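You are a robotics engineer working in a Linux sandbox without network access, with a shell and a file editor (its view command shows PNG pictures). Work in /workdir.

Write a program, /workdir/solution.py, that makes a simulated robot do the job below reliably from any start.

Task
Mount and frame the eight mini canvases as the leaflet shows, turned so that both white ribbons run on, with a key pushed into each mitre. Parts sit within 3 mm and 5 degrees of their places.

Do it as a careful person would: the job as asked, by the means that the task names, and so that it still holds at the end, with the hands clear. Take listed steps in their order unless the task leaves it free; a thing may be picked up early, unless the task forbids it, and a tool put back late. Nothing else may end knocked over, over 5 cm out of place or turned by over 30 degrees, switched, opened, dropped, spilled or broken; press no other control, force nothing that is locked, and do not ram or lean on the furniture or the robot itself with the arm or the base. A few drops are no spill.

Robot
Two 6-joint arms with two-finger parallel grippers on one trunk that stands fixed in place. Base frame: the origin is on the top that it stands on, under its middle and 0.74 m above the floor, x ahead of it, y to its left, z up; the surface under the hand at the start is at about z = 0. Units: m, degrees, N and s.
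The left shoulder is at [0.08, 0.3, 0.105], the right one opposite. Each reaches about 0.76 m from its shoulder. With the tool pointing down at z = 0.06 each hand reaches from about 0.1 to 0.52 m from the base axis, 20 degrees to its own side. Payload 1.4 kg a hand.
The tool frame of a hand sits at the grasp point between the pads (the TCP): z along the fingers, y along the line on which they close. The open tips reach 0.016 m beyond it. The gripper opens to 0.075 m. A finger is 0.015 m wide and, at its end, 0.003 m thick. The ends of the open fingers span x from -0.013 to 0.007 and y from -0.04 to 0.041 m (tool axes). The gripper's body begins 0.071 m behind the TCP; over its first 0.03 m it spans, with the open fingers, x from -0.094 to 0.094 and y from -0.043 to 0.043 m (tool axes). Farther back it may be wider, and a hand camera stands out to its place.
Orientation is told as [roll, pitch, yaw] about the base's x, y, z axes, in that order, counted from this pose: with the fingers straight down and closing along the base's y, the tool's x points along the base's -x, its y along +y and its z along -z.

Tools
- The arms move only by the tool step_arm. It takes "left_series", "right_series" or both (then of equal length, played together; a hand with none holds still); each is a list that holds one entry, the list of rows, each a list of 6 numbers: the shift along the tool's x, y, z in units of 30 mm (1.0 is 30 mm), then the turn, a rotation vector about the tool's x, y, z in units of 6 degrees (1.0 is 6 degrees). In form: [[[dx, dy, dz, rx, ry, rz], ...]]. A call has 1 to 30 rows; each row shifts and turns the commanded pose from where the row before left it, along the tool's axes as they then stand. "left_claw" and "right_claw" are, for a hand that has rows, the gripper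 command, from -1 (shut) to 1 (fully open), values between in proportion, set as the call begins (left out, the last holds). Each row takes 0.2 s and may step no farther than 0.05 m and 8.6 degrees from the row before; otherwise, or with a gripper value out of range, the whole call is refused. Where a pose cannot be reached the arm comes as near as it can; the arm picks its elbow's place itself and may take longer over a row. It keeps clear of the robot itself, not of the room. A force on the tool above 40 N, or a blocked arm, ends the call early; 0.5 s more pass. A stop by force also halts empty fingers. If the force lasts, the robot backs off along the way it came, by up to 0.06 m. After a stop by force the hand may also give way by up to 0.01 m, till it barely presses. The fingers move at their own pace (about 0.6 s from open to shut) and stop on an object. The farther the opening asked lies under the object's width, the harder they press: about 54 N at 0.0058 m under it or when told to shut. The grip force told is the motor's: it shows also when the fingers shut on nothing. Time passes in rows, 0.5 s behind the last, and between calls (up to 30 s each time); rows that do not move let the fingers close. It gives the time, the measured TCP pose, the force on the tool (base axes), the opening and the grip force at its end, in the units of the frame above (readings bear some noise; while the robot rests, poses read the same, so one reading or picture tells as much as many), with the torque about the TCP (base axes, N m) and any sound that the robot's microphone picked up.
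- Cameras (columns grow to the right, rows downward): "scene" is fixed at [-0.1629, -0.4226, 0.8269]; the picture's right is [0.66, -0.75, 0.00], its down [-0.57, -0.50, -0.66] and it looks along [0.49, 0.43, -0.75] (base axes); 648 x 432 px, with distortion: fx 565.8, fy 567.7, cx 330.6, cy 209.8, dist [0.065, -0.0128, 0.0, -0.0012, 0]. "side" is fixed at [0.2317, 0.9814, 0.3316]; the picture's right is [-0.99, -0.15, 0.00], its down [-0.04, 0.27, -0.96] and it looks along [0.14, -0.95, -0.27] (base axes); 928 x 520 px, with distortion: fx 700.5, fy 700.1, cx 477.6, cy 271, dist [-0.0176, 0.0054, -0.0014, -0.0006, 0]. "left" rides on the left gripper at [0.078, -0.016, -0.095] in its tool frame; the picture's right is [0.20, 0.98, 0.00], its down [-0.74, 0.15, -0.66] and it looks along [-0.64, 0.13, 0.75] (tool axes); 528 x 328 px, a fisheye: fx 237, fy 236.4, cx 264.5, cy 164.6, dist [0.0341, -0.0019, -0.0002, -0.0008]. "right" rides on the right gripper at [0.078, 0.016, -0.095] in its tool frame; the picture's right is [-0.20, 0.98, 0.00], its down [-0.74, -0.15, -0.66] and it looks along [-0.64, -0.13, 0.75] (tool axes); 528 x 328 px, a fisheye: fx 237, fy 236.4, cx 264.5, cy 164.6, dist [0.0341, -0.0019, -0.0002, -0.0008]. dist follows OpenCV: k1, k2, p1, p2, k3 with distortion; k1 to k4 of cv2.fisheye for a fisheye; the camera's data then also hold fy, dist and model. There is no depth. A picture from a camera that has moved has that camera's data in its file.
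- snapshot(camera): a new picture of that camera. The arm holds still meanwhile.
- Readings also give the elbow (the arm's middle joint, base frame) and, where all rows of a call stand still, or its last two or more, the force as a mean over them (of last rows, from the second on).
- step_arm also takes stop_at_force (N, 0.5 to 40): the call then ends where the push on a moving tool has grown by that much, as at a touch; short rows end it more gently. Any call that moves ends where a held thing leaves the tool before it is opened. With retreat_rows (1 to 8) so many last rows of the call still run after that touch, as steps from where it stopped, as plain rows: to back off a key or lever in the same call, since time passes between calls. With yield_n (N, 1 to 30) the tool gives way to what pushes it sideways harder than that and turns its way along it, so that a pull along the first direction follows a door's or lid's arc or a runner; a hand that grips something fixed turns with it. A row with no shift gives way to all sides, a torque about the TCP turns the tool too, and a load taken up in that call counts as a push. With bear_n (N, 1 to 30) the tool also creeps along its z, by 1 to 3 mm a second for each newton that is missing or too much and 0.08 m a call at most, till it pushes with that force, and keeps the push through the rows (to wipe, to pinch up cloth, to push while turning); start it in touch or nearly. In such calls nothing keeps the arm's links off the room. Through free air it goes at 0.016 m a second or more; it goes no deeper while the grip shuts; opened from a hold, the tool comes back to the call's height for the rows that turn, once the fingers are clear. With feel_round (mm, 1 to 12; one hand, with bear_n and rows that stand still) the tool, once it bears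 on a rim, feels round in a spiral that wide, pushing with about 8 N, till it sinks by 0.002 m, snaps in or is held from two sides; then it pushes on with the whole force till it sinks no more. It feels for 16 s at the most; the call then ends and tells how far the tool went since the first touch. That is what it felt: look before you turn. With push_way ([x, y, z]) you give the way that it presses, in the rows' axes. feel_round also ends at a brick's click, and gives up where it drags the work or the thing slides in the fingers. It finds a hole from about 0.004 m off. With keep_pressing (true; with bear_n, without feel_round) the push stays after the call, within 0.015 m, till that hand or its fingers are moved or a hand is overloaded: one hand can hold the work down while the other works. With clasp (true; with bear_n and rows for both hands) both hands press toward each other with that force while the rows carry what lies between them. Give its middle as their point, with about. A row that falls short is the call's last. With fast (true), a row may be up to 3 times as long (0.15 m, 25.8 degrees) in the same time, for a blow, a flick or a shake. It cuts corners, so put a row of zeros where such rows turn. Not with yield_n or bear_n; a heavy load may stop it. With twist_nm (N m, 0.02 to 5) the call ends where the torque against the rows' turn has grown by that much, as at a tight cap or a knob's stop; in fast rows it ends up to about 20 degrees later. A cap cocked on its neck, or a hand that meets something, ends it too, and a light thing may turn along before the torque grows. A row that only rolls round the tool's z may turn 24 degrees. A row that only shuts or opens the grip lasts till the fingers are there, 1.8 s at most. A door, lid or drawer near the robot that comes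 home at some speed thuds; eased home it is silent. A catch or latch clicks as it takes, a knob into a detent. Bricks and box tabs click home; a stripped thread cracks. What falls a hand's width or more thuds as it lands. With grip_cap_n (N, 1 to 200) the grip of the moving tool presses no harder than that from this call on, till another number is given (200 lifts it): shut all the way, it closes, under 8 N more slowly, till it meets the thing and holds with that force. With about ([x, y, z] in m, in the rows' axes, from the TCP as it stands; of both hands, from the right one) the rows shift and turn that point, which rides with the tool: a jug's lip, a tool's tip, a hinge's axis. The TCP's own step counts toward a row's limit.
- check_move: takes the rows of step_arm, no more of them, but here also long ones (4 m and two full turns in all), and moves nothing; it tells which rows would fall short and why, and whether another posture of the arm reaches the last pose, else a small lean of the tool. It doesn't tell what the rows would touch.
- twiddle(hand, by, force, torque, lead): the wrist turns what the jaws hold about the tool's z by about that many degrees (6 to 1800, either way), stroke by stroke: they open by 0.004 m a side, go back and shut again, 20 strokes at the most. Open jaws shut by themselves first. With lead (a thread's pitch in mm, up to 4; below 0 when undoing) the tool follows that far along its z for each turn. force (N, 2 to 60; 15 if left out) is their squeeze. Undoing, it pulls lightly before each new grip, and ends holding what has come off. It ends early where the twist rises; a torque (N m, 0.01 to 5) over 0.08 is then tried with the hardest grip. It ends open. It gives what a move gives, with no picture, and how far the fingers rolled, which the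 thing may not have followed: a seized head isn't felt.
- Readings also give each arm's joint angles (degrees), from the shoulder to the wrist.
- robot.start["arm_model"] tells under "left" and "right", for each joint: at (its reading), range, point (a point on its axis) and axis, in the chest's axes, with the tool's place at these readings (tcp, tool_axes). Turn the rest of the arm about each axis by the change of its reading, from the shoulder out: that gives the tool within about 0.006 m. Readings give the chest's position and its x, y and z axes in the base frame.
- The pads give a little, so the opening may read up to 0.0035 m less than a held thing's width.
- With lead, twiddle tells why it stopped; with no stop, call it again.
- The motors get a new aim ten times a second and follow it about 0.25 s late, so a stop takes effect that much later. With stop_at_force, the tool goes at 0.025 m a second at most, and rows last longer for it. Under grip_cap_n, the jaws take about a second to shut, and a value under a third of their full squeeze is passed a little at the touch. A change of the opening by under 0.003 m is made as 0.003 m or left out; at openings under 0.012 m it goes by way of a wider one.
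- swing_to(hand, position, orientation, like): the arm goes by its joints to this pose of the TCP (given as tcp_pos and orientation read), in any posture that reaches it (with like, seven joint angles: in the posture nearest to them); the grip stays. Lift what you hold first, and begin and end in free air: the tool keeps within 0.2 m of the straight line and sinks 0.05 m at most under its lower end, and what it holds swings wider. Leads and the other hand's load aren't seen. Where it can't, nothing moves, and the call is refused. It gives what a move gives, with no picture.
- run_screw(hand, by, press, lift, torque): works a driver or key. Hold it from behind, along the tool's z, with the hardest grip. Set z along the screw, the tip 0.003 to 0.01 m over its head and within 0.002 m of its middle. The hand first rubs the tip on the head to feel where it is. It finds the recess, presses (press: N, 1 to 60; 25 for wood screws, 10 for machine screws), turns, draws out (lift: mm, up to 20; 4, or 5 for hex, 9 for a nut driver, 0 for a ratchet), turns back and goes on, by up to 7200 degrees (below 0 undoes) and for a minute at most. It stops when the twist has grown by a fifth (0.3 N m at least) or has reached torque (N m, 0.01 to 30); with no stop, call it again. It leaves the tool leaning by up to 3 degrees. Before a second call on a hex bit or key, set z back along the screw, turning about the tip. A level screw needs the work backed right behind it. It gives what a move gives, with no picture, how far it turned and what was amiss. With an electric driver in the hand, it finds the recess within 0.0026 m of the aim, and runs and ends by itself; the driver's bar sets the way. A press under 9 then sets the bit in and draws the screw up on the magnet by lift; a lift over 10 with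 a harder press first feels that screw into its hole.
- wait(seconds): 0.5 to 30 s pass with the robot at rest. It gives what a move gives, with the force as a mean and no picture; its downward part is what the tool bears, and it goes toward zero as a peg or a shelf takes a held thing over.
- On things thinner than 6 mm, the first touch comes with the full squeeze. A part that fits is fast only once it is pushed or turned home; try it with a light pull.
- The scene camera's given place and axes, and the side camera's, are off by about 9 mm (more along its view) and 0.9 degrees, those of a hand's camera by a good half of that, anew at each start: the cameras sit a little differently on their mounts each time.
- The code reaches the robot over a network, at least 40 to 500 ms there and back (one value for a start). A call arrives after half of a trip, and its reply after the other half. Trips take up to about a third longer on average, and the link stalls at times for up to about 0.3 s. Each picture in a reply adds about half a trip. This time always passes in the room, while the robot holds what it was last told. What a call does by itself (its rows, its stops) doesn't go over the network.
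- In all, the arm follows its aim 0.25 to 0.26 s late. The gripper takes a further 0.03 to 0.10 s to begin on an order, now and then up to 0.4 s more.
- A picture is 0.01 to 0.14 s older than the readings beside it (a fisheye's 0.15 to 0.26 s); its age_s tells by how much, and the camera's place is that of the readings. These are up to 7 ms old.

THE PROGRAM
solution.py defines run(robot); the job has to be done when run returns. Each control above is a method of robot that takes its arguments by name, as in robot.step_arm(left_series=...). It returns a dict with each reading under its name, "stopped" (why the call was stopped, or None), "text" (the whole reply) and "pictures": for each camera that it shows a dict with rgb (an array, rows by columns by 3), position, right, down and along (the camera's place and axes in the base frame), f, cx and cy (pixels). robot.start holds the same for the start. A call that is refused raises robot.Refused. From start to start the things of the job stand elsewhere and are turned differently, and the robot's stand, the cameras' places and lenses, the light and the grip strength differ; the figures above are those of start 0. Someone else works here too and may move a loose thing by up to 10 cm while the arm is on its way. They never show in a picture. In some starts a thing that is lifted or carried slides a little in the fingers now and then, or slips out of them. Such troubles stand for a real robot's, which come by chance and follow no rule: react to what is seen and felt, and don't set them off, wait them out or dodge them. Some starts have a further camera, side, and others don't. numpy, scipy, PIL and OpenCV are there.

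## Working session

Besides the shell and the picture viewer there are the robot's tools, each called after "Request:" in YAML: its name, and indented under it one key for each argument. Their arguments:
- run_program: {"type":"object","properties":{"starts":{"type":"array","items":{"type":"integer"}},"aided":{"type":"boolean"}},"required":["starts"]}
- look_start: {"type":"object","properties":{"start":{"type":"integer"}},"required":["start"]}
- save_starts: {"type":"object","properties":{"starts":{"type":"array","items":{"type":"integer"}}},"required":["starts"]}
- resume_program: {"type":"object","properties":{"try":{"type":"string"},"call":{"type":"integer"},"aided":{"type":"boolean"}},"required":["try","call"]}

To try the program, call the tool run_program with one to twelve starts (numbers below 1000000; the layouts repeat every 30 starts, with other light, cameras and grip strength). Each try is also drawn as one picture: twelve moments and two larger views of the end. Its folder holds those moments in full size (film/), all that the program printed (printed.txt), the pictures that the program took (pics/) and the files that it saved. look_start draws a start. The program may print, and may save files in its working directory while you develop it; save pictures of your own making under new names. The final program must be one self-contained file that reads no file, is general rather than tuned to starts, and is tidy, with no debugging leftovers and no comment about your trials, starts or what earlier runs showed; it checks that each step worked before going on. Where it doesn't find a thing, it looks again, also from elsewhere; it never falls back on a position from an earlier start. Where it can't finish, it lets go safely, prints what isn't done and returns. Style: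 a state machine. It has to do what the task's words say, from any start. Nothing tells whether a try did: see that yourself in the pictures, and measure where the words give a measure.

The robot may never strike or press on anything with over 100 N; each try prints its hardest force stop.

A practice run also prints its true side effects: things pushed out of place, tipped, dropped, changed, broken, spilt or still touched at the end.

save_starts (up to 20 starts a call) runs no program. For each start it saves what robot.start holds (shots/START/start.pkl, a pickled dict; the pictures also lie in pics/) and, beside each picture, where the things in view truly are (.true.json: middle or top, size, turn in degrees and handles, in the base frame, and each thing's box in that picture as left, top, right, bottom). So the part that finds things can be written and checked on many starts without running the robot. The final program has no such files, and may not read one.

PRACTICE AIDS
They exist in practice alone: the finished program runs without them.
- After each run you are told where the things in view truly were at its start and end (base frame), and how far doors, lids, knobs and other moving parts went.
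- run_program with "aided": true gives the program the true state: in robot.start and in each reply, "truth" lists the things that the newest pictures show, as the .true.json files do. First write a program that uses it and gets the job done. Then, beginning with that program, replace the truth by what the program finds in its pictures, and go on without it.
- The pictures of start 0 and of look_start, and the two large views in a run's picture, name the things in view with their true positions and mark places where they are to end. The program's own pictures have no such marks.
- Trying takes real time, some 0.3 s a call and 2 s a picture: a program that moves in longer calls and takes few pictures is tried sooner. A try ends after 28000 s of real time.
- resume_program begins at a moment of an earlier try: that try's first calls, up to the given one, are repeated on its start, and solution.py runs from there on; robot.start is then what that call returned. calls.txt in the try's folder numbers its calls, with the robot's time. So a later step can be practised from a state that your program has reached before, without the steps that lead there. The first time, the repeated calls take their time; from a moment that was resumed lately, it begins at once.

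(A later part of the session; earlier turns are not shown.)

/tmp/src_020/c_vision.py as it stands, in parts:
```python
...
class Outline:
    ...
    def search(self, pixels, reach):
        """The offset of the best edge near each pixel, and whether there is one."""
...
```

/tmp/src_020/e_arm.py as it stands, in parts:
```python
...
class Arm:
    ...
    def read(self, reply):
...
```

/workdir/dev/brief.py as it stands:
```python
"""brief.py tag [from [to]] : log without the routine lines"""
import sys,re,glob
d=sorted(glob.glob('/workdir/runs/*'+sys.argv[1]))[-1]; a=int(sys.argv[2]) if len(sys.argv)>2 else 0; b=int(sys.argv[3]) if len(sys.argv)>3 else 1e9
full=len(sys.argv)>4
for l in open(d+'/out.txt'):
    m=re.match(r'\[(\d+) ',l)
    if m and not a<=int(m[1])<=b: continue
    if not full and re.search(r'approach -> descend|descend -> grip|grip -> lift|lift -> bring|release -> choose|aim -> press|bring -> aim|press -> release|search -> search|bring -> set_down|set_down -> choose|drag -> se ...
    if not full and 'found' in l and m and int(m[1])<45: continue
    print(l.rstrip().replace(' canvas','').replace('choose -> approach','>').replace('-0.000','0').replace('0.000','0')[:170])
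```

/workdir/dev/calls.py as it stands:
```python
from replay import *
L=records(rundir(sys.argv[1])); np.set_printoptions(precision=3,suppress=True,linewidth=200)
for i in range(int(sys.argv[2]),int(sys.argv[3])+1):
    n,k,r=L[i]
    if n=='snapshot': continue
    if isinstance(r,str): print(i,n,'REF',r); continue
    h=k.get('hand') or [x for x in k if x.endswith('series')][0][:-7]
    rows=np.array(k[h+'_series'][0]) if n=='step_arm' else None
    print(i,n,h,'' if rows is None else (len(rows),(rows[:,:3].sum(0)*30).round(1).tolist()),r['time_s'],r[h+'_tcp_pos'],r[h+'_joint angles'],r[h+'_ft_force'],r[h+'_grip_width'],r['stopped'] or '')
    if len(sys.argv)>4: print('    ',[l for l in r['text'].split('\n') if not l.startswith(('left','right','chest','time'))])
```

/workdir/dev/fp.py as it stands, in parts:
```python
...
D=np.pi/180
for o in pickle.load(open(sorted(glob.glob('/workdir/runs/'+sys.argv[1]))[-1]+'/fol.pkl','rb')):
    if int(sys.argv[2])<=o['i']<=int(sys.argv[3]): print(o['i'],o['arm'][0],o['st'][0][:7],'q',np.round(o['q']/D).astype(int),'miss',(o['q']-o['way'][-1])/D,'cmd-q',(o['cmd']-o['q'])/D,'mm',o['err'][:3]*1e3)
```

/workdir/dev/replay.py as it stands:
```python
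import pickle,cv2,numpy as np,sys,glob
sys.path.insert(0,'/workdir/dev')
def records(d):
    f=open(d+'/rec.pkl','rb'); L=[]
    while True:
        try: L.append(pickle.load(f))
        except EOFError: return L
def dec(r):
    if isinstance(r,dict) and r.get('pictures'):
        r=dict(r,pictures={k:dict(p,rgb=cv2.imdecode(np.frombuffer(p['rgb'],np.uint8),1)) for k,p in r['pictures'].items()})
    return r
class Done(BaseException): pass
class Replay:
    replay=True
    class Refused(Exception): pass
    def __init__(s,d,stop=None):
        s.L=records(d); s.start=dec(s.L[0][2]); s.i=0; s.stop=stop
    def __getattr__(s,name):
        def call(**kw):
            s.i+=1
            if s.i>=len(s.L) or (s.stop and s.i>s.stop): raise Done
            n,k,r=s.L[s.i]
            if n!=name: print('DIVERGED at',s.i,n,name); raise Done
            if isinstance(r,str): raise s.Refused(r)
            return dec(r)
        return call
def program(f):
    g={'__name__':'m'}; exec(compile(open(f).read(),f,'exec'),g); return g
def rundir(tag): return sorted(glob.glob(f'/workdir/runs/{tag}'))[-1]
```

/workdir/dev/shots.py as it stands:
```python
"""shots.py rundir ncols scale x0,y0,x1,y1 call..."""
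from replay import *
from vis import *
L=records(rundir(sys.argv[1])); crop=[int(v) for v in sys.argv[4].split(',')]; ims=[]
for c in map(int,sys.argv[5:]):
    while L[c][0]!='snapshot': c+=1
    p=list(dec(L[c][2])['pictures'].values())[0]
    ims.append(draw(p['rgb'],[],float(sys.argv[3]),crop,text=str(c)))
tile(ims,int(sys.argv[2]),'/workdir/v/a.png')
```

View /workdir/v/a.png

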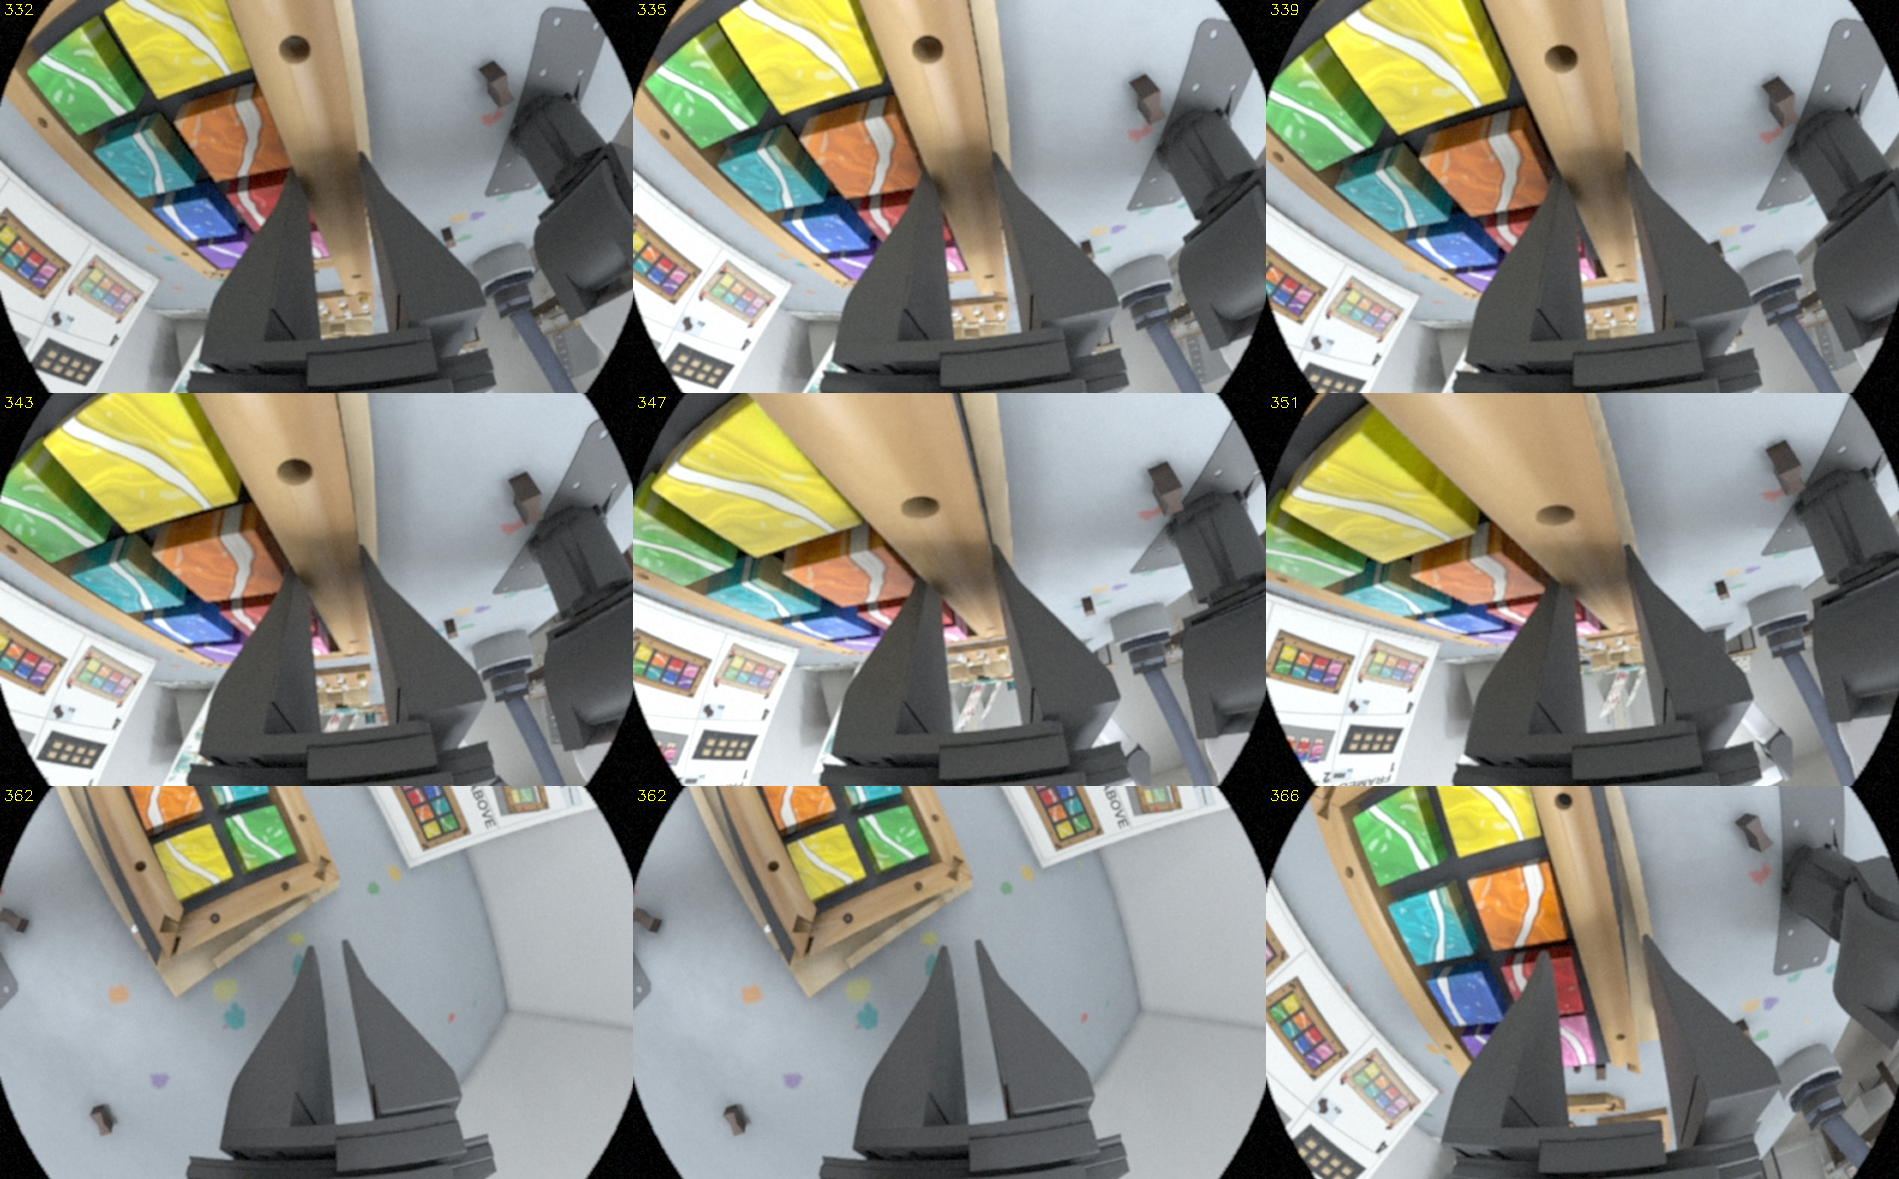

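```bash
cd /workdir/dev && cat > stats.py <<'E'
"""stats.py kind glob... : every dip of that kind of part and its outcome"""
import sys,re,glob
kind=sys.argv[1]
for pat in sys.argv[2:]:
  for d in sorted(glob.glob('/workdir/runs/'+pat)):
    try: L=open(d+'/out.txt').read().split('\n')
    except: continue
    cur=None; pend=None
    for l in L:
        m=re.search(r'(choose -> approach|bring -> aim) (.*?) \(.*?\) (left|right) cost \S+ pitch (\d+) (\w+) \((\S+) (\S+)',l)
        if m: cur=m.groups()
        if cur and kind in cur[1]:
            if 'aim -> press' in l: pend=l
            elif re.search(r'press ->|!! press',l):
                f=lambda s: re.sub(r'\s+',' ',s.split('->')[-1].split(' ',2)[-1]) if s else 'NODIP'
                print(d[-12:].replace('_start','/').replace('s/',''),l.split()[0][1:],cur[2][0],'p'+cur[3],cur[5],f(pend),'|',l.split()[4] if '->' in l else 'STOP',f(l).split(' m')[0]); pend=None
E
python stats.py "long bar" '018*' '019*' '020*'
```

```text
/019/61 306 r p0 0.238 [-0.72 0.40 12.11 0.81 1.55 -0.03] m0 n3 [-0.6 -0.7 0.4]  | release [ 0.08 0.24 0.12 -0.20 0.26 -0.05]
/019/61 350 r p10 0.403 [ 0.31 -0.21 11.90 -0.65 -0.35 0.01] m0 n4 [-0.1 0.1 -0.6]  | release [ 0.33 -0.10 0.58 -0.12 -0.31 0.04]
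/019/61 362 r p0 0.238 NODIP | release [-0.81 0.20 0.54 -0.03 0.32 -0.19]
/019/62 364 r p0 0.238 [-0.22 0.31 12.72 1.04 0.79 -0.05] m0 n3 [ 0.3 -0.8 -0.9]  | release [ 0.02 -0.09 0.56 0.13 -0.08 -0.15]
/019/62 406 r p1 0.403 [ 0.28 -0.15 11.14 -0.76 -0.44 -0.07] m0 n1 [-2.3 -0.5 -0.5]  | release [ 0.18 0.39 0.40 -0.03 -0.22 -0.02]
/019/63 420 l p20 0.244 [ 0.28 0.51 14.60 0.80 -2.44 -0.15] m0 n2 [-1.3 -0.1 2.8]  | aim [-0.02 -1.75 24.54 -0.51 -3.58 -0.36]
/019/63 435 l p20 0.244 [ 0.18 0.19 12.25 1.22 -0.70 0.06] m1 n4 [ 0.2 -1.4 -0.1]  | release [-0.04 -0.35 -0.16 -0.13 -0.10 -0.11]
/019/65 331 r p0 0.403 [-0.44 -0.35 11.29 -1.01 0.16 0.01] m0 n3 [-1.1 0.1 -0.4]  | release [ 0.33 -0.22 0.20 -0.20 -0.15 -0.01]
/019/65 355 r p10 0.238 [-1.16 0.39 17.82 1.54 1.44 0.18] m0 n1 [-1.9 2. 6.8]  | aim [-0.25 2.43 24.36 0.32 1.37 0.21]
/019/65 362 r p10 0.238 [ 0.19 0.24 12.57 2.02 -0.37 0.09] m1 n0 [-1.1 0.1 -1.4]  | release [ 0.19 0.08 0.28 -0.07 0.26 0.08]
/019/67 380 r p0 0.241 [ 0.14 0.29 15.94 1.87 0.99 -0.04] m0 n5 [-0.4 0.8 2.3]  | aim [-0.08 -0.46 25.29 -0.91 1.62 -0.11]
/019/67 393 r p0 0.241 [ 0.50 0.56 15.72 2.09 0.16 -0.06] m1 n2 [-0.9 -4.6 6. ]  | release [-0.07 0.30 0.60 0.36 -0.24 0.03]
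/019/73 375 r p0 0.399 [-0.20 -0.46 14.82 -0.72 -0.15 -0.18] m0 n1 [-2. -1.6 0.8]  | release [ 0.18 -0.14 -0.12 0.18 0.17 -0.14]
/019/73 415 r p10 0.235 [-0.20 -0.50 20.02 -0.08 0.46 0.02] m0 n1 [-1.5 -2.5 6.5]  | aim [ 0.35 -1.67 25.79 -0.37 0.59 0.03]
/019/73 425 r p10 0.235 [-0.31 -0.96 19.93 -0.11 0.46 0.01] m1 n1 [-2.6 -2.1 7.2]  | aim [-0.50 -2.15 26.15 -0.47 0.24 -0.08]
/019/73 434 r p10 0.235 [-0.39 0.90 12.60 0.72 0.61 -0.02] m2 n1 [-0.5 -1.5 0.1]  | release [-0.22 0.58 0.60 0.26 0.03 -0.02]
/019/75 386 r p10 0.405 [ 0.24 -0.38 15.14 -0.62 -0.22 0.12] m0 n3 [-2.5 -2.8 0.5]  | release [ 1.41 0.18 1.30 0.45 -0.67 -0.23]
/019/75 417 r p28 0.240 [-0.86 0.45 13.31 0.72 1.01 -0.05] m0 n5 [-1.4 -0.3 -0.7]  | release [-0.16 0.06 0.15 0.20 0.06 -0.02]
/019/87 360 r p28 0.239 [-0.12 -0.06 19.09 -0.31 -0.53 -0.26] m0 n5 [-1. -2.5 1.9]  | aim [-0.62 0.18 24.55 0.11 -0.01 -0.29]
/019/87 370 r p28 0.239 [ 0.27 -0.22 17.53 0.25 -1.15 -0.09] m1 n1 [-1.8 -3.5 4.8]  | aim [-2.28 1.71 23.64 1.04 -0.46 -0.12]
/019/87 383 r p28 0.239 [-1.05 0.52 11.18 0.09 1.40 -0.04] m2 n3 [-0.9 -1.6 -1.2]  | release [-0.22 -0.04 0.20 0.71 0.05 -0.02]
/019/87 407 l p10 0.404 [-0.61 -0.11 11.68 -0.71 0.91 0.05] m0 n2 [-0.5 0.6 0.3]  | release [-0.28 0.13 0.43 0.25 -0.06 0.13]
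/019/89 426 r p0 0.241 [ 0.54 0.45 13.02 1.66 -0.43 -0.03] m0 n1 [ 0.1 -0.3 0.2]  | release [ 0.44 0.36 -0.07 0.05 -0.17 -0.05]
/019/89 462 r p10 0.406 [-0.16 -0.48 11.30 -1.06 -0.08 0.02] m0 n7 [-2.2 0.3 -0.9]  | release [-0.03 -0.25 0.34 -0.11 -0.19 0.00]
020/104 338 r p20 0.402 [ 0.20 0.00 12.31 -0.39 -0.23 0.12] m0 n2 [-1. 0. 1.]  | release [ 0.46 0.04 -0.08 0.03 -0.07 0.07]
020/104 367 r p28 0.237 [ 0.09 0.22 17.26 0.40 -1.25 -0.28] m0 n4 [-1.5 -3.6 3.1]  | aim [-3.56 1.91 23.68 0.88 -0.62 -0.41]
020/104 393 r p28 0.237 [-5.07 2.29 19.39 1.79 1.09 -0.24] m1 n9 [-2.9 -2.8 5.6]  | aim [-7.71 3.88 24.78 1.72 1.44 -0.39]
020/104 410 r p28 0.237 [ 0.24 0.74 19.52 -0.21 -0.37 -0.02] m2 n4 [-3.3 -4.3 6.4]  | bring [-4.74 5.63 45.62 0.97 0.74 0.08]
020/104 422 r p28 0.237 [ 0.74 -1.27 19.23 -0.26 -0.58 -0.05] m3 n1 [-2.7 -2.7 3.7]  | aim [-1.48 0.70 24.17 -0.25 -0.26 -0.05]
020/104 434 r p28 0.237 [ 0.85 -0.30 18.03 -1.09 -1.03 0.02] m4 n2 [-2.6 -3.2 4.5]  | aim [-1.44 1.39 23.66 -0.65 -0.42 -0.03]
020/104 447 r p28 0.237 [-0.84 0.44 14.04 0.59 0.72 -0.06] m5 n3 [-0.5 0.1 0.6]  | release [-0.06 -0.08 0.26 0.17 0.01 -0.04]
/020/61 309 r p0 0.238 [-0.83 0.37 12.92 0.94 0.93 -0.01] m0 n2 [-0.8 0.4 -1.2]  | release [-0.49 0.05 0.22 0.15 0.15 -0.04]
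/020/61 351 r p0 0.403 [ 0.15 0.01 12.64 -0.85 -0.80 0.21] m0 n1 [-0.9 -0.8 0.6]  | release [-0.09 -0.02 0.86 0.35 -0.07 0.04]
/020/62 380 r p1 0.238 [ 0.15 -0.29 14.76 0.65 0.95 0.01] m0 n4 [-1. -2.2 1.8]  | release [-0.05 -0.28 -0.17 -0.54 0.25 0.05]
/020/62 424 r p0 0.403 [ 0.05 -0.42 12.78 -0.81 -0.50 -0.10] m0 n2 [-0.4 -1.7 0.9]  | release [ 0.41 -0.23 0.54 0.15 -0.30 -0.11]
/020/63 390 l p1 0.242 [-0.06 0.38 16.01 0.79 1.77 0.27] m0 n1 [-0.8 1.6 2.1]  | aim [ 0.79 -1.24 25.70 -1.50 1.71 0.83]
/020/63 408 l p1 0.242 [ 2.16 1.18 14.89 1.04 -3.97 0.87] m1 n2 [-2.2 0.3 5.2]  | aim [ 2.36 1.10 25.85 0.19 -1.23 0.67]
/020/63 441 l p1 0.242 [ 1.09 2.54 13.30 1.23 -0.23 -0.09] m2 n9 [-0.3 -0.8 1.3]  | bring [ 2.18 1.71 52.21 -0.02 -0.18 -0.03]
/020/63 469 l p8 0.242 [ 8.42 0.92 20.71 0.96 -2.95 -0.54] m3 n9 [-1.9 0.9 10.8]  | aim [ 9.87 0.12 27.49 -0.79 -2.65 -0.69]
/020/63 483 l p8 0.242 [-0.33 -0.17 21.72 -0.08 -0.60 -0.15] m4 n3 [-2.3 1. 10.1]  | aim [-0.45 0.09 26.44 -0.06 -0.69 -0.36]
/020/63 498 l p8 0.242 [-1.29 -0.94 22.51 0.33 -0.11 -0.19] m5 n3 [-2.4 0.9 12.4]  | bring [-0.88 -0.52 50.50 0.35 -0.03 -0.22]
/020/63 538 l p20 0.242 [-0.28 0.43 17.08 0.93 0.98 -0.12] m0 n7 [-2. 2.5 5. ]  | aim [ 1.77 1.20 26.80 0.13 0.67 0.11]
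/020/63 549 l p20 0.242 [ 0.77 0.31 13.17 1.76 0.10 -0.16] m1 n2 [-0.7 0.5 -0.2]  | release [ 0.59 -0.24 0.08 0.14 -0.07 0.05]
/020/63 581 l p0 0.407 [-0.28 -0.06 17.08 -0.28 0.90 -0.09] m0 n2 [-3. -0.4 2.8]  | aim [ 0.51 -1.89 28.81 0.50 0.47 0.98]
/020/63 600 l p0 0.407 [ 0.50 -0.30 12.10 -1.33 1.08 0.06] m1 n5 [-0.7 -0.1 0. ]  | release [ 1.13 -0.17 -0.21 0.18 -0.93 0.07]
/020/65 317 r p0 0.403 [ 0.31 -0.47 12.23 -0.84 -0.12 -0.05] m0 n2 [-1.9 -1. -1.5]  | release [ 0.24 -0.01 0.09 -0.27 -0.22 -0.03]
/020/65 348 r p14 0.238 [-0.64 -0.07 12.85 1.76 3.74 0.13] m0 n1 [-1.9 2.4 4.9]  | aim [-3.21 2.63 22.92 2.69 4.52 -0.79]
/020/65 412 r p10 0.238 [-0.28 -2.10 26.59 1.80 -0.17 -0.02] m0 n9 [-2.8 -0.5 14.4]  | aim [ 0.50 -2.73 28.13 -0.87 -0.05 0.02]
/020/65 438 r p10 0.238 [ 0.14 -1.37 26.67 1.03 -0.03 0.08] m1 n9 [-3.2 -2. 13.3]  | aim [ 0.46 -1.96 28.65 -0.94 0.13 0.00]
/020/65 465 r p10 0.238 [-0.65 -1.22 26.64 1.14 -0.05 -0.02] m2 n9 [-3.7 -1.6 15.1]  | bring [ 0.51 0.85 53.58 -0.47 0.07 -0.14]
/020/65 493 r p12 0.238 [ 1.61 -0.70 26.23 1.83 -0.27 0.17] m3 n9 [-4.1 -3.1 15.3]  | aim [ 2.13 -0.52 28.06 -0.43 -0.26 0.06]
/020/65 519 r p12 0.238 [ 0.10 -2.31 26.43 1.44 -0.58 -0.09] m4 n9 [-3.2 -2.9 15.5]  | aim [ 1.16 -2.23 28.00 -0.91 -0.60 -0.37]
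/020/65 546 r p12 0.238 [ 0.63 -1.42 26.52 2.15 -0.50 0.04] m5 n9 [-3.2 -3.1 16. ]  | bring [ 1.43 0.99 50.23 0.02 -0.87 -0.21]
/020/65 584 r p6 0.238 [-0.54 -2.23 25.83 1.14 3.62 -0.20] m0 n5 [-3.1 2.9 12.2]  | aim [-0.36 -4.16 28.64 -1.84 1.95 -0.36]
/020/65 602 r p6 0.238 [ 0.38 -1.63 24.35 1.02 1.50 -0.22] m1 n5 [-3.3 0.8 12.6]  | aim [-0.26 -2.11 28.10 -1.04 1.59 -0.80]
/020/65 629 r p6 0.238 [ 0.61 0.12 25.27 1.83 1.07 0.00] m2 n9 [-1.2 0.2 12.8]  | bring [ 1.32 0.32 50.69 0.09 0.54 -0.28]
/020/65 657 r p6 0.238 [ 0.66 -1.95 24.92 1.89 0.73 -0.13] m3 n9 [-2.5 -0.2 13.5]  | aim [ 0.91 -3.08 28.29 -0.77 1.95 -0.60]
/020/65 673 r p6 0.238 [-0.10 -1.31 26.31 1.89 5.21 -0.15] m4 n4 [-2.9 -0.4 12.7]  | aim [ 1.90 -1.92 28.02 -0.50 0.81 -1.03]
/020/65 700 r p6 0.238 [ 0.68 -0.18 25.05 2.03 0.26 -0.48] m5 n9 [-2.3 -3. 13.7]  | bring [ 3.25 -4.43 51.11 -0.04 0.34 -0.82]
/020/65 740 r p5 0.238 [-0.53 -2.79 26.79 1.25 0.97 -0.05] m0 n8 [-4.1 1.7 17. ]  | aim [-1.79 -3.59 29.25 -1.78 1.39 0.03]
/020/65 756 r p5 0.238 [ 0.66 -3.61 26.95 0.90 1.45 0.08] m1 n4 [-3.6 1. 17.5]  | aim [-0.94 -4.47 29.31 -1.52 1.15 0.15]
/020/65 773 r p5 0.238 [ 0.64 -2.19 27.37 0.82 0.66 -0.10] m2 n4 [-2.7 1.1 16.3]  | bring [ 0.24 0.01 51.01 0.23 0.78 -0.05]
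/020/65 795 r p2 0.238 [ 0.07 -3.60 27.29 1.04 0.71 -0.42] m3 n6 [-3.5 1.5 16.2]  | aim [-0.53 -4.54 29.53 -2.21 1.23 0.05]
/020/65 815 r p2 0.238 [ 0.48 -3.17 26.01 0.96 2.25 -0.08] m4 n6 [-3.8 1. 15.5]  | aim [-0.74 -4.16 28.13 -1.78 2.31 -0.18]
/020/65 842 r p2 0.238 [-0.48 -1.51 26.18 0.91 2.19 -0.20] m5 n9 [-3.2 2.3 13.7]  | bring [-0.91 1.88 48.75 0.19 2.20 -0.27]
/020/67 359 r p0 0.242 [ 0.39 0.75 12.75 1.93 -0.59 -0.05] m0 n1 [-1.1 -0.5 0.4]  | release [-0.07 0.47 0.28 0.10 -0.30 -0.09]
/020/67 388 r p4 0.407 [-0.77 0.13 17.12 0.12 1.48 0.16] m0 n1 [-3.3 0.3 3.1]  | aim [-0.81 2.42 25.53 1.20 4.03 -0.06]
/020/67 406 r p4 0.407 [-2.84 -0.24 19.45 -0.85 1.13 -0.10] m1 n5 [-3.6 -0.6 5.5]  | aim [-2.43 0.48 27.72 0.65 1.33 -0.24]
/020/67 419 r p4 0.407 [-0.16 1.30 14.19 -0.59 0.14 0.03] m2 n1 [-0.4 -1. -0.1]  | release [-0.36 0.83 1.84 0.20 0.32 -0.17]
/020/73 355 r p0 0.401 [-0.04 -0.70 16.63 -0.74 0.75 -0.06] m0 n1 [-4.2 -2.7 2. ]  | release [ 0.37 0.64 -0.30 0.44 0.29 -0.05]
/020/73 386 r p10 0.236 [ 0.21 -0.49 20.10 -0.10 0.26 0.02] m0 n4 [-2.5 -2.3 7.5]  | aim [-0.93 -0.36 26.59 -0.04 0.50 -0.07]
/020/73 406 r p10 0.236 [-0.90 -0.19 17.32 0.10 1.56 0.12] m1 n3 [-2.8 -0.8 7.4]  | aim [-0.53 -1.45 26.44 -1.18 3.67 0.28]
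/020/73 419 r p10 0.236 [-0.94 1.28 17.32 -0.41 0.67 -0.16] m2 n2 [-1.3 -1.2 -1.3]  | release [-0.10 -0.29 -0.05 -0.03 0.03 0.07]
/020/76 353 l p10 0.235 [-0.31 -0.47 20.67 0.10 -0.56 -0.03] m0 n2 [-1.6 2.5 7.8]  | aim [-0.15 -0.89 25.70 -0.01 -0.75 -0.03]
/020/76 366 l p10 0.235 [ 0.27 0.17 14.40 0.83 -0.22 0.57] m1 n1 [-1.6 1.6 3.1]  | release [ 0.81 0.34 -0.20 -0.42 -1.13 0.01]
/020/76 411 l p0 0.400 [-0.99 -0.58 10.23 -1.09 0.47 -0.04] m0 n2 [-2.6 1.3 -0.5]  | release [-0.58 -0.66 0.37 -0.35 -0.22 -0.10]
/020/78 321 r p0 0.405 [ 0.18 -0.11 12.60 -1.09 -0.21 -0.15] m0 n0 [-1.4 0.3 -1. ]  | release [-0.27 -0.10 0.54 -0.21 0.11 -0.13]
/020/78 361 r p10 0.240 [-0.50 0.18 13.96 1.62 0.87 -0.07] m0 n1 [-1. 0.1 -0.4]  | release [ 0.24 0.26 0.26 0.06 0.21 -0.02]
/020/87 374 l p10 0.404 [-0.80 -0.39 11.65 -0.90 0.40 0.04] m0 n3 [-2.2 1.3 -1.6]  | release [-0.64 -0.24 -0.09 -0.22 -0.05 0.04]
/020/87 406 r p28 0.239 [ 0.30 0.16 17.53 -0.05 -1.07 -0.10] m0 n5 [-1.8 -3.6 4. ]  | aim [-2.43 2.00 24.22 0.54 -0.58 -0.11]
/020/87 420 r p28 0.239 [-0.55 0.13 17.10 0.39 -1.32 -0.20] m1 n3 [-1.4 -1.6 1.2]  | aim [-2.22 1.70 24.58 1.04 -0.73 -0.21]
/020/87 435 r p28 0.239 [-4.09 1.57 15.92 1.05 1.33 -0.44] m2 n2 [-0.1 -1.6 1.4]  | release [-3.80 1.08 1.67 -0.08 0.73 -0.34]
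/020/98 364 r p10 0.402 [ 0.15 0.01 13.06 -0.56 -0.26 0.06] m0 n0 [ 0.1 0.2 -0.5]  | release [ 0.20 0.04 -0.15 0.06 -0.11 -0.01]
/020/98 397 r p20 0.237 [-0.74 0.54 14.37 0.30 2.49 0.24] m0 n2 [-1.7 0.1 4.4]  | aim [ 1.59 -1.09 24.24 0.02 -1.56 0.19]
/020/98 410 r p20 0.237 [-0.61 0.40 14.22 1.02 5.41 -0.11] m1 n3 [-0.7 -0.8 1.7]  | release [-0.15 -0.26 -0.31 -0.20 0.01 -0.18]
```

```bash
cd /workdir/dev && cat /tmp/snap020.log; grep -n "!!" ../runs/020_start*/out.txt | grep -v start65 | cut -c1-200; python calls.py 020_start73 514 530; cat desc.py
```

```text
../runs/020_start62/out.txt:126:[285 576s] !! lift Interrupted stopped in row 6 (left hand): the held thing left the tool; the commanded pose is now the measured one
../runs/020_start63/out.txt:136:[269 442s] !! lift Interrupted stopped in row 9 (left hand): the held thing left the tool; the commanded pose is now the measured one
../runs/020_start73/out.txt:213:[523 849s] !! grip Interrupted stopped in row 2 (left hand): the force on the tool passed its limit at 40 N (the readings are from after the stop); the commanded pose i
../runs/020_start78/out.txt:99:[210 355s] !! descend Interrupted stopped in row 21 (left hand): the force on the tool passed its limit at 41 N (the readings are from after the stop); the commanded pos
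515 swing_to left  836.9 [0.4052, 0.0172, 0.0952] [45.9, 39.7, 0.0, 58.3, 81.3, 92.3, -91.0] [0.2, 0.5, -0.6] 0.0298 
516 step_arm left (21, [153.6, 182.3, 58.9]) 841.8 [0.608, 0.1636, 0.0605] [10.7, 36.6, 0.0, 81.3, 16.1, 74.3, -17.4] [0.6, -0.8, 2.0] 0.0298 
518 step_arm left (6, [-16.9, 1.8, 27.8]) 844.2 [0.6249, 0.1518, 0.0394] [11.7, 42.1, 0.0, 77.0, 14.6, 75.0, -16.4] [-5.7, 1.1, -0.5] 0.0298 
520 step_arm left (5, [-0.3, -4.1, 20.3]) 846.3 [0.637, 0.1408, 0.0274] [12.6, 46.1, 0.0, 72.9, 14.3, 75.7, -15.8] [-6.4, 1.6, 0.2] 0.0298 
522 step_arm left (3, [2.8, -0.5, -10.3]) 847.8 [0.6503, 0.1376, 0.0483] [12.5, 45.6, 0.0, 71.5, 12.2, 75.4, -15.8] [1.7, 0.0, 1.2] 0.0 stopped in row 2 (left hand): the force on the tool passed its limit at 40 N (the readings are from after the stop); the commanded pose is now the measured one
523 swing_to left  848.7 [0.6505, 0.1379, 0.049] [12.5, 45.6, 0.0, 71.5, 12.2, 75.4, -15.8] [-0.3, 0.8, -0.3] 0.0 
524 swing_to left  849.6 [0.6505, 0.1379, 0.0491] [12.5, 45.5, 0.0, 71.5, 12.2, 75.4, -15.8] [-0.3, -0.3, -0.1] 0.0 
525 swing_to right  850.6 [0.2761, -0.3002, 0.2582] [0.0, -30.1, 0.0, 100.5, 70.4, 90.0, -0.2] [-1.0, -0.1, -2.6] 0.0298 
526 step_arm left (6, [-60.1, 5.4, -44.4]) 852.5 [0.6509, 0.1386, 0.0937] [12.4, 43.4, 0.0, 65.2, 20.2, 75.4, -15.8] [-0.2, 0.1, -3.1] 0.0 
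527 swing_to left  857.3 [0.6511, 0.1387, 0.094] [12.4, 43.4, 0.0, 65.2, 20.2, 75.4, -15.8] [0.5, -1.0, -0.3] 0.0 
528 step_arm left (6, [39.0, -4.2, -32.8]) 859.2 [0.6061, 0.1622, 0.063] [10.9, 35.9, 0.0, 82.0, 15.8, 74.2, -17.3] [5.7, -1.6, -0.1] 0.0291 
530 step_arm left (22, [-10.0, -89.4, -104.6]) 865.2 [0.5903, 0.1636, 0.2085] [4.0, 37.4, 0.0, 49.5, 63.0, 68.9, 104.5] [-5.8, -0.3, -4.3] 0.0122 
"""desc.py tag a b : the grip error before and after each look of approach/descend"""
from snap import *
from vis import *
g=load(); globals().update(g)
np.set_printoptions(precision=1,suppress=True,linewidth=200,floatmode='fixed')
M=Moments(g,sys.argv[1]); U=np.repeat([1e3,1/DEG],3)
for c in M.S:
    if int(sys.argv[2])<=c<=int(sys.argv[3]) and set(M.S[c]['stack'])&{'descend','approach'}:
        sc,arm,pic,part,st=M.at(c); E=lambda:to_vector(inv(part.pose@st['grip'])@arm.tool())*U
        e0=E(); mv=sc.recheck(arm,pic,part,lying(3,.4/part.size[0]**.7)); seen=sc.observe(arm,pic,sc.nearby(arm,.3)); _,f=sc.match(arm,pic,[part])
        v=View(sc,arm,pic); F=Finder(v,part)
        print(c,st['stack'][1],e0,'->',E(),'moved' if mv else '',part in seen,'%.2f'%f.shares[0],np.round(F.overlap(part.pose),2)*100,F.agrees(),'z %.1f'%(part.pose[2,3]*1e3),arm.force)
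```

```bash
cd /workdir/dev && python calls.py 020_start84 221 258; python stats.py "short bar" '019*' '020*' | awk '{print}' | grep -v "m0.*release" | head -40; python stats.py "short bar" '019*' '020*' | grep -c "m0.*release"
```

```text
222 swing_to left  374.4 [0.2882, 0.2102, 0.08] [11.3, -1.5, 0.0, 116.5, 71.3, 90.1, 99.7] [0.8, -0.1, 0.7] 0.0563 
223 step_arm left (22, [-272.4, -206.7, 174.6]) 379.7 [0.6501, 0.4647, 0.0395] [-17.2, 53.3, 0.0, 54.3, 30.0, 84.9, 3.8] [-6.9, -1.4, -0.4] 0.0683 
225 step_arm left (8, [8.2, -3.1, 28.0]) 382.5 [0.6754, 0.4659, 0.0254] [-16.8, 62.1, 0.0, 41.4, 33.3, 84.5, 3.8] [-7.3, -1.8, -0.1] 0.0683 
227 step_arm left (9, [-1.7, 4.5, 19.4]) 385.3 [0.6861, 0.4691, 0.0086] [-16.6, 71.5, 0.0, 26.0, 40.6, 85.1, 4.3] [1.7, 1.6, 1.6] 0.0683 
229 step_arm left (15, [-21.7, 4.7, -72.7]) 389.5 [0.6536, 0.4645, 0.035] [-17.1, 53.4, 0.0, 55.7, 27.5, 84.7, 2.8] [-0.6, -0.1, -2.8] 0.0683 
230 swing_to left  397.7 [0.6504, 0.464, 0.0355] [-17.2, 53.2, 0.0, 55.6, 28.6, 84.7, 2.8] [-0.1, 0.2, 0.4] 0.0683 
231 step_arm left (4, [-17.2, 3.6, -17.7]) 399.2 [0.6506, 0.4652, 0.0385] [-17.3, 50.3, 0.0, 61.8, 22.3, 85.1, 4.2] [7.2, 1.7, 0.5] 0.0683 
233 swing_to left  404.8 [0.6508, 0.4647, 0.0383] [-17.2, 50.4, 0.0, 61.6, 22.5, 84.9, 4.2] [2.1, 0.5, 0.3] 0.0683 
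234 step_arm left (4, [7.8, 3.7, 6.2]) 406.3 [0.6524, 0.465, 0.0401] [-17.4, 53.5, 0.0, 54.1, 29.5, 84.2, 3.5] [-6.9, -2.4, -1.9] 0.0683 
236 step_arm left (8, [-2.5, -6.5, 29.6]) 409.1 [0.6724, 0.469, 0.0208] [-17.1, 61.9, 0.0, 42.4, 33.0, 84.8, 3.9] [-8.2, -2.6, -1.4] 0.0683 
238 step_arm left (10, [-2.3, -3.0, 19.5]) 412.1 [0.6815, 0.4676, -0.0104] [-16.7, 74.6, 0.0, 23.1, 42.9, 85.0, 4.2] [3.0, 1.3, -1.4] 0.0683 
240 step_arm left (16, [-7.0, 5.9, -61.5]) 416.5 [0.6659, 0.4669, 0.0407] [-17.0, 54.7, 0.0, 53.2, 26.2, 84.4, 2.3] [0.6, 0.0, -1.1] 0.0683 
241 swing_to left  421.2 [0.6573, 0.4641, 0.0329] [-17.0, 54.7, 0.0, 53.7, 28.2, 84.4, 2.2] [-2.2, -0.6, -1.1] 0.0683 
242 step_arm left (4, [-4.8, 7.0, -22.1]) 422.7 [0.6498, 0.465, 0.0389] [-17.3, 50.0, 0.0, 62.2, 22.2, 85.1, 4.1] [6.3, 1.3, 0.1] 0.0683 
244 swing_to left  428.1 [0.6503, 0.4644, 0.039] [-17.2, 50.2, 0.0, 61.9, 22.4, 85.0, 4.1] [0.9, 0.7, -0.3] 0.0683 
245 step_arm left (3, [4.5, -1.0, -24.2]) 429.4 [0.6368, 0.4606, 0.0384] [-17.3, 48.5, 0.0, 63.6, 24.9, 84.8, 4.0] [6.2, 1.3, -1.2] 0.0683 
247 step_arm left (7, [10.4, -3.7, 49.7]) 432.0 [0.6572, 0.4639, 0.0203] [-17.0, 55.8, 0.0, 54.2, 27.3, 84.9, 4.0] [-8.5, -1.8, -0.5] 0.0683 
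249 step_arm left (7, [-2.1, -2.4, 20.7]) 434.4 [0.6743, 0.4636, 0.0084] [-16.5, 62.1, 0.0, 44.9, 30.3, 85.2, 4.2] [-8.1, -1.5, -0.8] 0.0683 
251 step_arm left (3, [-10.6, 2.2, -8.1]) 436.2 [0.6731, 0.4637, 0.0092] [-16.6, 61.4, 0.0, 46.2, 29.5, 85.0, 4.2] [-3.2, -1.1, -1.1] 0.0 
252 step_arm left (3, [0.2, 0.4, -1.3]) 437.5 [0.6727, 0.4638, 0.0093] [-16.6, 61.3, 0.0, 46.5, 29.4, 85.0, 4.2] [-0.5, -0.3, -0.8] 0.0679 
253 step_arm left (9, [-23.8, -4.9, -30.1]) 440.0 [0.6746, 0.4635, 0.0403] [-16.5, 64.3, 0.0, 33.1, 40.7, 85.0, 4.2] [1.9, 1.0, -0.8] 0.0679 
254 swing_to left  445.3 [0.6756, 0.4639, 0.0408] [-16.5, 64.9, 0.0, 31.8, 41.4, 85.0, 4.2] [1.8, 0.5, -0.2] 0.0679 
255 step_arm left (7, [-2.8, 7.3, -29.4]) 447.5 [0.6518, 0.4615, 0.0335] [-17.0, 53.9, 0.0, 54.5, 29.3, 84.6, 4.1] [3.0, 1.4, -1.4] 0.0679 
257 step_arm left (19, [145.8, 466.9, -162.0]) 452.7 [0.1926, 0.6262, 0.107] [-68.8, 31.9, 0.0, 68.5, 83.7, 92.3, 16.4] [2.1, 4.2, 0.9] 0.0123 
40
```

```bash
cd /workdir/dev && export OMP_NUM_THREADS=1; sleep 200; cat /tmp/snap020.log; python calls.py 020_start78 203 222; python brief.py 020_start78 195 240 f; python shots.py 020_start73 3 1.2 0,0,528,328 517 519 521 529 ; cp ../v/a.png ../v/b.png; python shots.py 020_start84 3 1.2 0,0,528,328 224 226 228 239 250 256
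```

```text
204 swing_to left  341.9 [0.2812, -0.126, 0.0856] [65.7, 41.3, 0.0, 57.1, 69.4, 112.5, 65.9] [1.8, -2.4, 0.7] 0.0559 
205 step_arm left (16, [-300.2, 175.3, 245.4]) 345.7 [0.5719, 0.0415, 0.0575] [30.2, 49.4, 0.0, 54.2, 43.1, 110.0, 33.1] [-20.7, -1.3, 8.6] 0.0749 
207 step_arm left (14, [9.6, 14.5, 51.3]) 349.5 [0.5766, 0.044, 0.0555] [28.0, 55.5, 0.0, 41.8, 52.5, 103.1, 29.7] [-29.6, 1.3, 19.9] 0.0749 
209 step_arm left (24, [-22.0, 20.0, 30.3]) 354.6 [0.5736, 0.0403, 0.0588] [26.8, 58.0, 0.0, 35.8, 57.2, 97.2, 28.3] [-2.5, 1.3, 2.1] 0.0749 stopped in row 21 (left hand): the force on the tool passed its limit at 41 N (the readings are from after the stop); the commanded pose is now the measured one
210 swing_to left  355.4 [0.5728, 0.0393, 0.0594] [26.9, 57.9, 0.0, 35.8, 57.3, 97.0, 28.3] [0.2, -0.6, 0.9] 0.0749 
211 swing_to left  356.2 [0.5723, 0.0386, 0.0594] [27.0, 57.9, 0.0, 35.8, 57.3, 97.0, 28.3] [0.3, 0.3, -0.4] 0.0749 
212 swing_to right  357.0 [0.2786, -0.2997, 0.2663] [0.1, -30.4, 0.0, 99.5, 69.8, 89.9, -0.2] [0.8, 1.0, 1.9] 0.0559 
213 step_arm left (6, [-0.5, -1.4, -55.7]) 358.9 [0.5536, 0.0426, 0.0933] [27.7, 51.2, 0.0, 40.5, 59.1, 97.7, 28.9] [6.6, -3.3, 1.1] 0.0749 
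214 swing_to left  366.2 [0.5534, 0.0431, 0.0928] [27.6, 51.2, 0.0, 40.6, 59.1, 97.7, 28.9] [0.6, -0.1, 0.3] 0.0749 
215 step_arm left (7, [-45.2, 57.7, 78.3]) 368.2 [0.6225, 0.103, 0.0514] [24.8, 51.2, 0.0, 55.9, 34.5, 118.7, 35.2] [2.1, -1.2, -0.6] 0.0749 
217 step_arm left (9, [21.1, 0.9, 59.7]) 371.0 [0.6562, 0.1089, 0.0142] [22.8, 62.5, 0.0, 43.3, 35.4, 117.5, 33.3] [-7.9, 2.6, 0.8] 0.0749 
219 step_arm left (8, [-36.3, -7.4, -34.3]) 373.5 [0.6525, 0.1097, 0.0202] [22.5, 58.3, 0.0, 50.3, 30.5, 115.1, 30.2] [7.6, -2.7, 0.1] 0.0749 
221 step_arm left (3, [20.8, 2.2, 10.9]) 374.9 [0.6527, 0.1091, 0.0198] [22.5, 58.3, 0.0, 50.4, 30.3, 115.1, 30.1] [2.8, -1.7, -0.2] 0.0492 
222 step_arm left (9, [-17.3, 0.9, -19.2]) 377.4 [0.6515, 0.1099, 0.0586] [22.5, 60.0, 0.0, 37.7, 42.7, 115.1, 30.1] [-7.4, 2.8, -2.1] 0.0492 
[198 327s] aim -> press [-0.52 -0.06  5.01 -1.49  1.11  0.25] m0 n1 [-1.   2.4  1.2]
[200 330s] press -> release [-0.49  0.78  0.06  0.13  0.04  0.16] m0 n0 [ 2.5 -5.7  2.3]
[203 333s] release -> choose [-0.44  0.94 -0.14  0.25  0.06 -0.02] m0 n0 [-1.8  5.3 -2.7]
[203 333s] > blue (0.664 0.108 0 y-139 t0) left cost 2.54 pitch 48 STAGE (0.219 0.057 0.003 y124 t0) sb0
[206 346s] approach -> descend [  42.01  -41.93 -103.44    8.61    8.53    8.10]
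[210 355s] !! descend Interrupted stopped in row 21 (left hand): the force on the tool passed its limit at 41 N (the readings are from after the stop); the commanded pose
[213 359s] recover -> search
[213 359s] > blue (0.664 0.112 0 y-138 t0) left cost 2.64 pitch 48 STAGE (0.159 -0.125 0.003 y94 t0) sb1
[216 368s] approach -> descend [  1.11   4.83 -48.35  -0.04   0.17  -0.04]
[218 371s]    MOVED blue (0.659 0.107 0 y-142 t0)
[220 374s] descend -> grip [ 1.66  0.88 -0.07 -0.32 -0.02 -0.16]
[221 375s] grip -> lift 0.0492
[223 377s]    MOVED blue held [ -1.46   0.81  28.39 162.16 -11.93 -64.15]
[223 377s] lift -> bring
[225 384s] bring -> bring blue (0.160 -0.126 0.041 y94 t7) left cost 0.98 pitch 43 STAGE (0.159 -0.125 0.003 y94 t0) sb1
[227 387s] bring -> set_down blue (0.156 -0.126 0.043 y92 t0) left cost 0.98 pitch 49 STAGE (0.159 -0.125 0.003 y94 t0) sb1
[231 394s] set_down -> choose
[231 394s] > blue (0.159 -0.131 0 y89 t0) right cost 0.13 pitch 0 seat (0.355 -0.194 0.022 y-90 t0) sb1
[236 408s] approach -> descend [  0.75   1.88 -50.57  -0.24  -0.32   0.10]
[238 410s] descend -> grip [-0.12 -0.75  0.24  0.26 -0.19  0.08]
[239 412s] grip -> lift 0.0492
```

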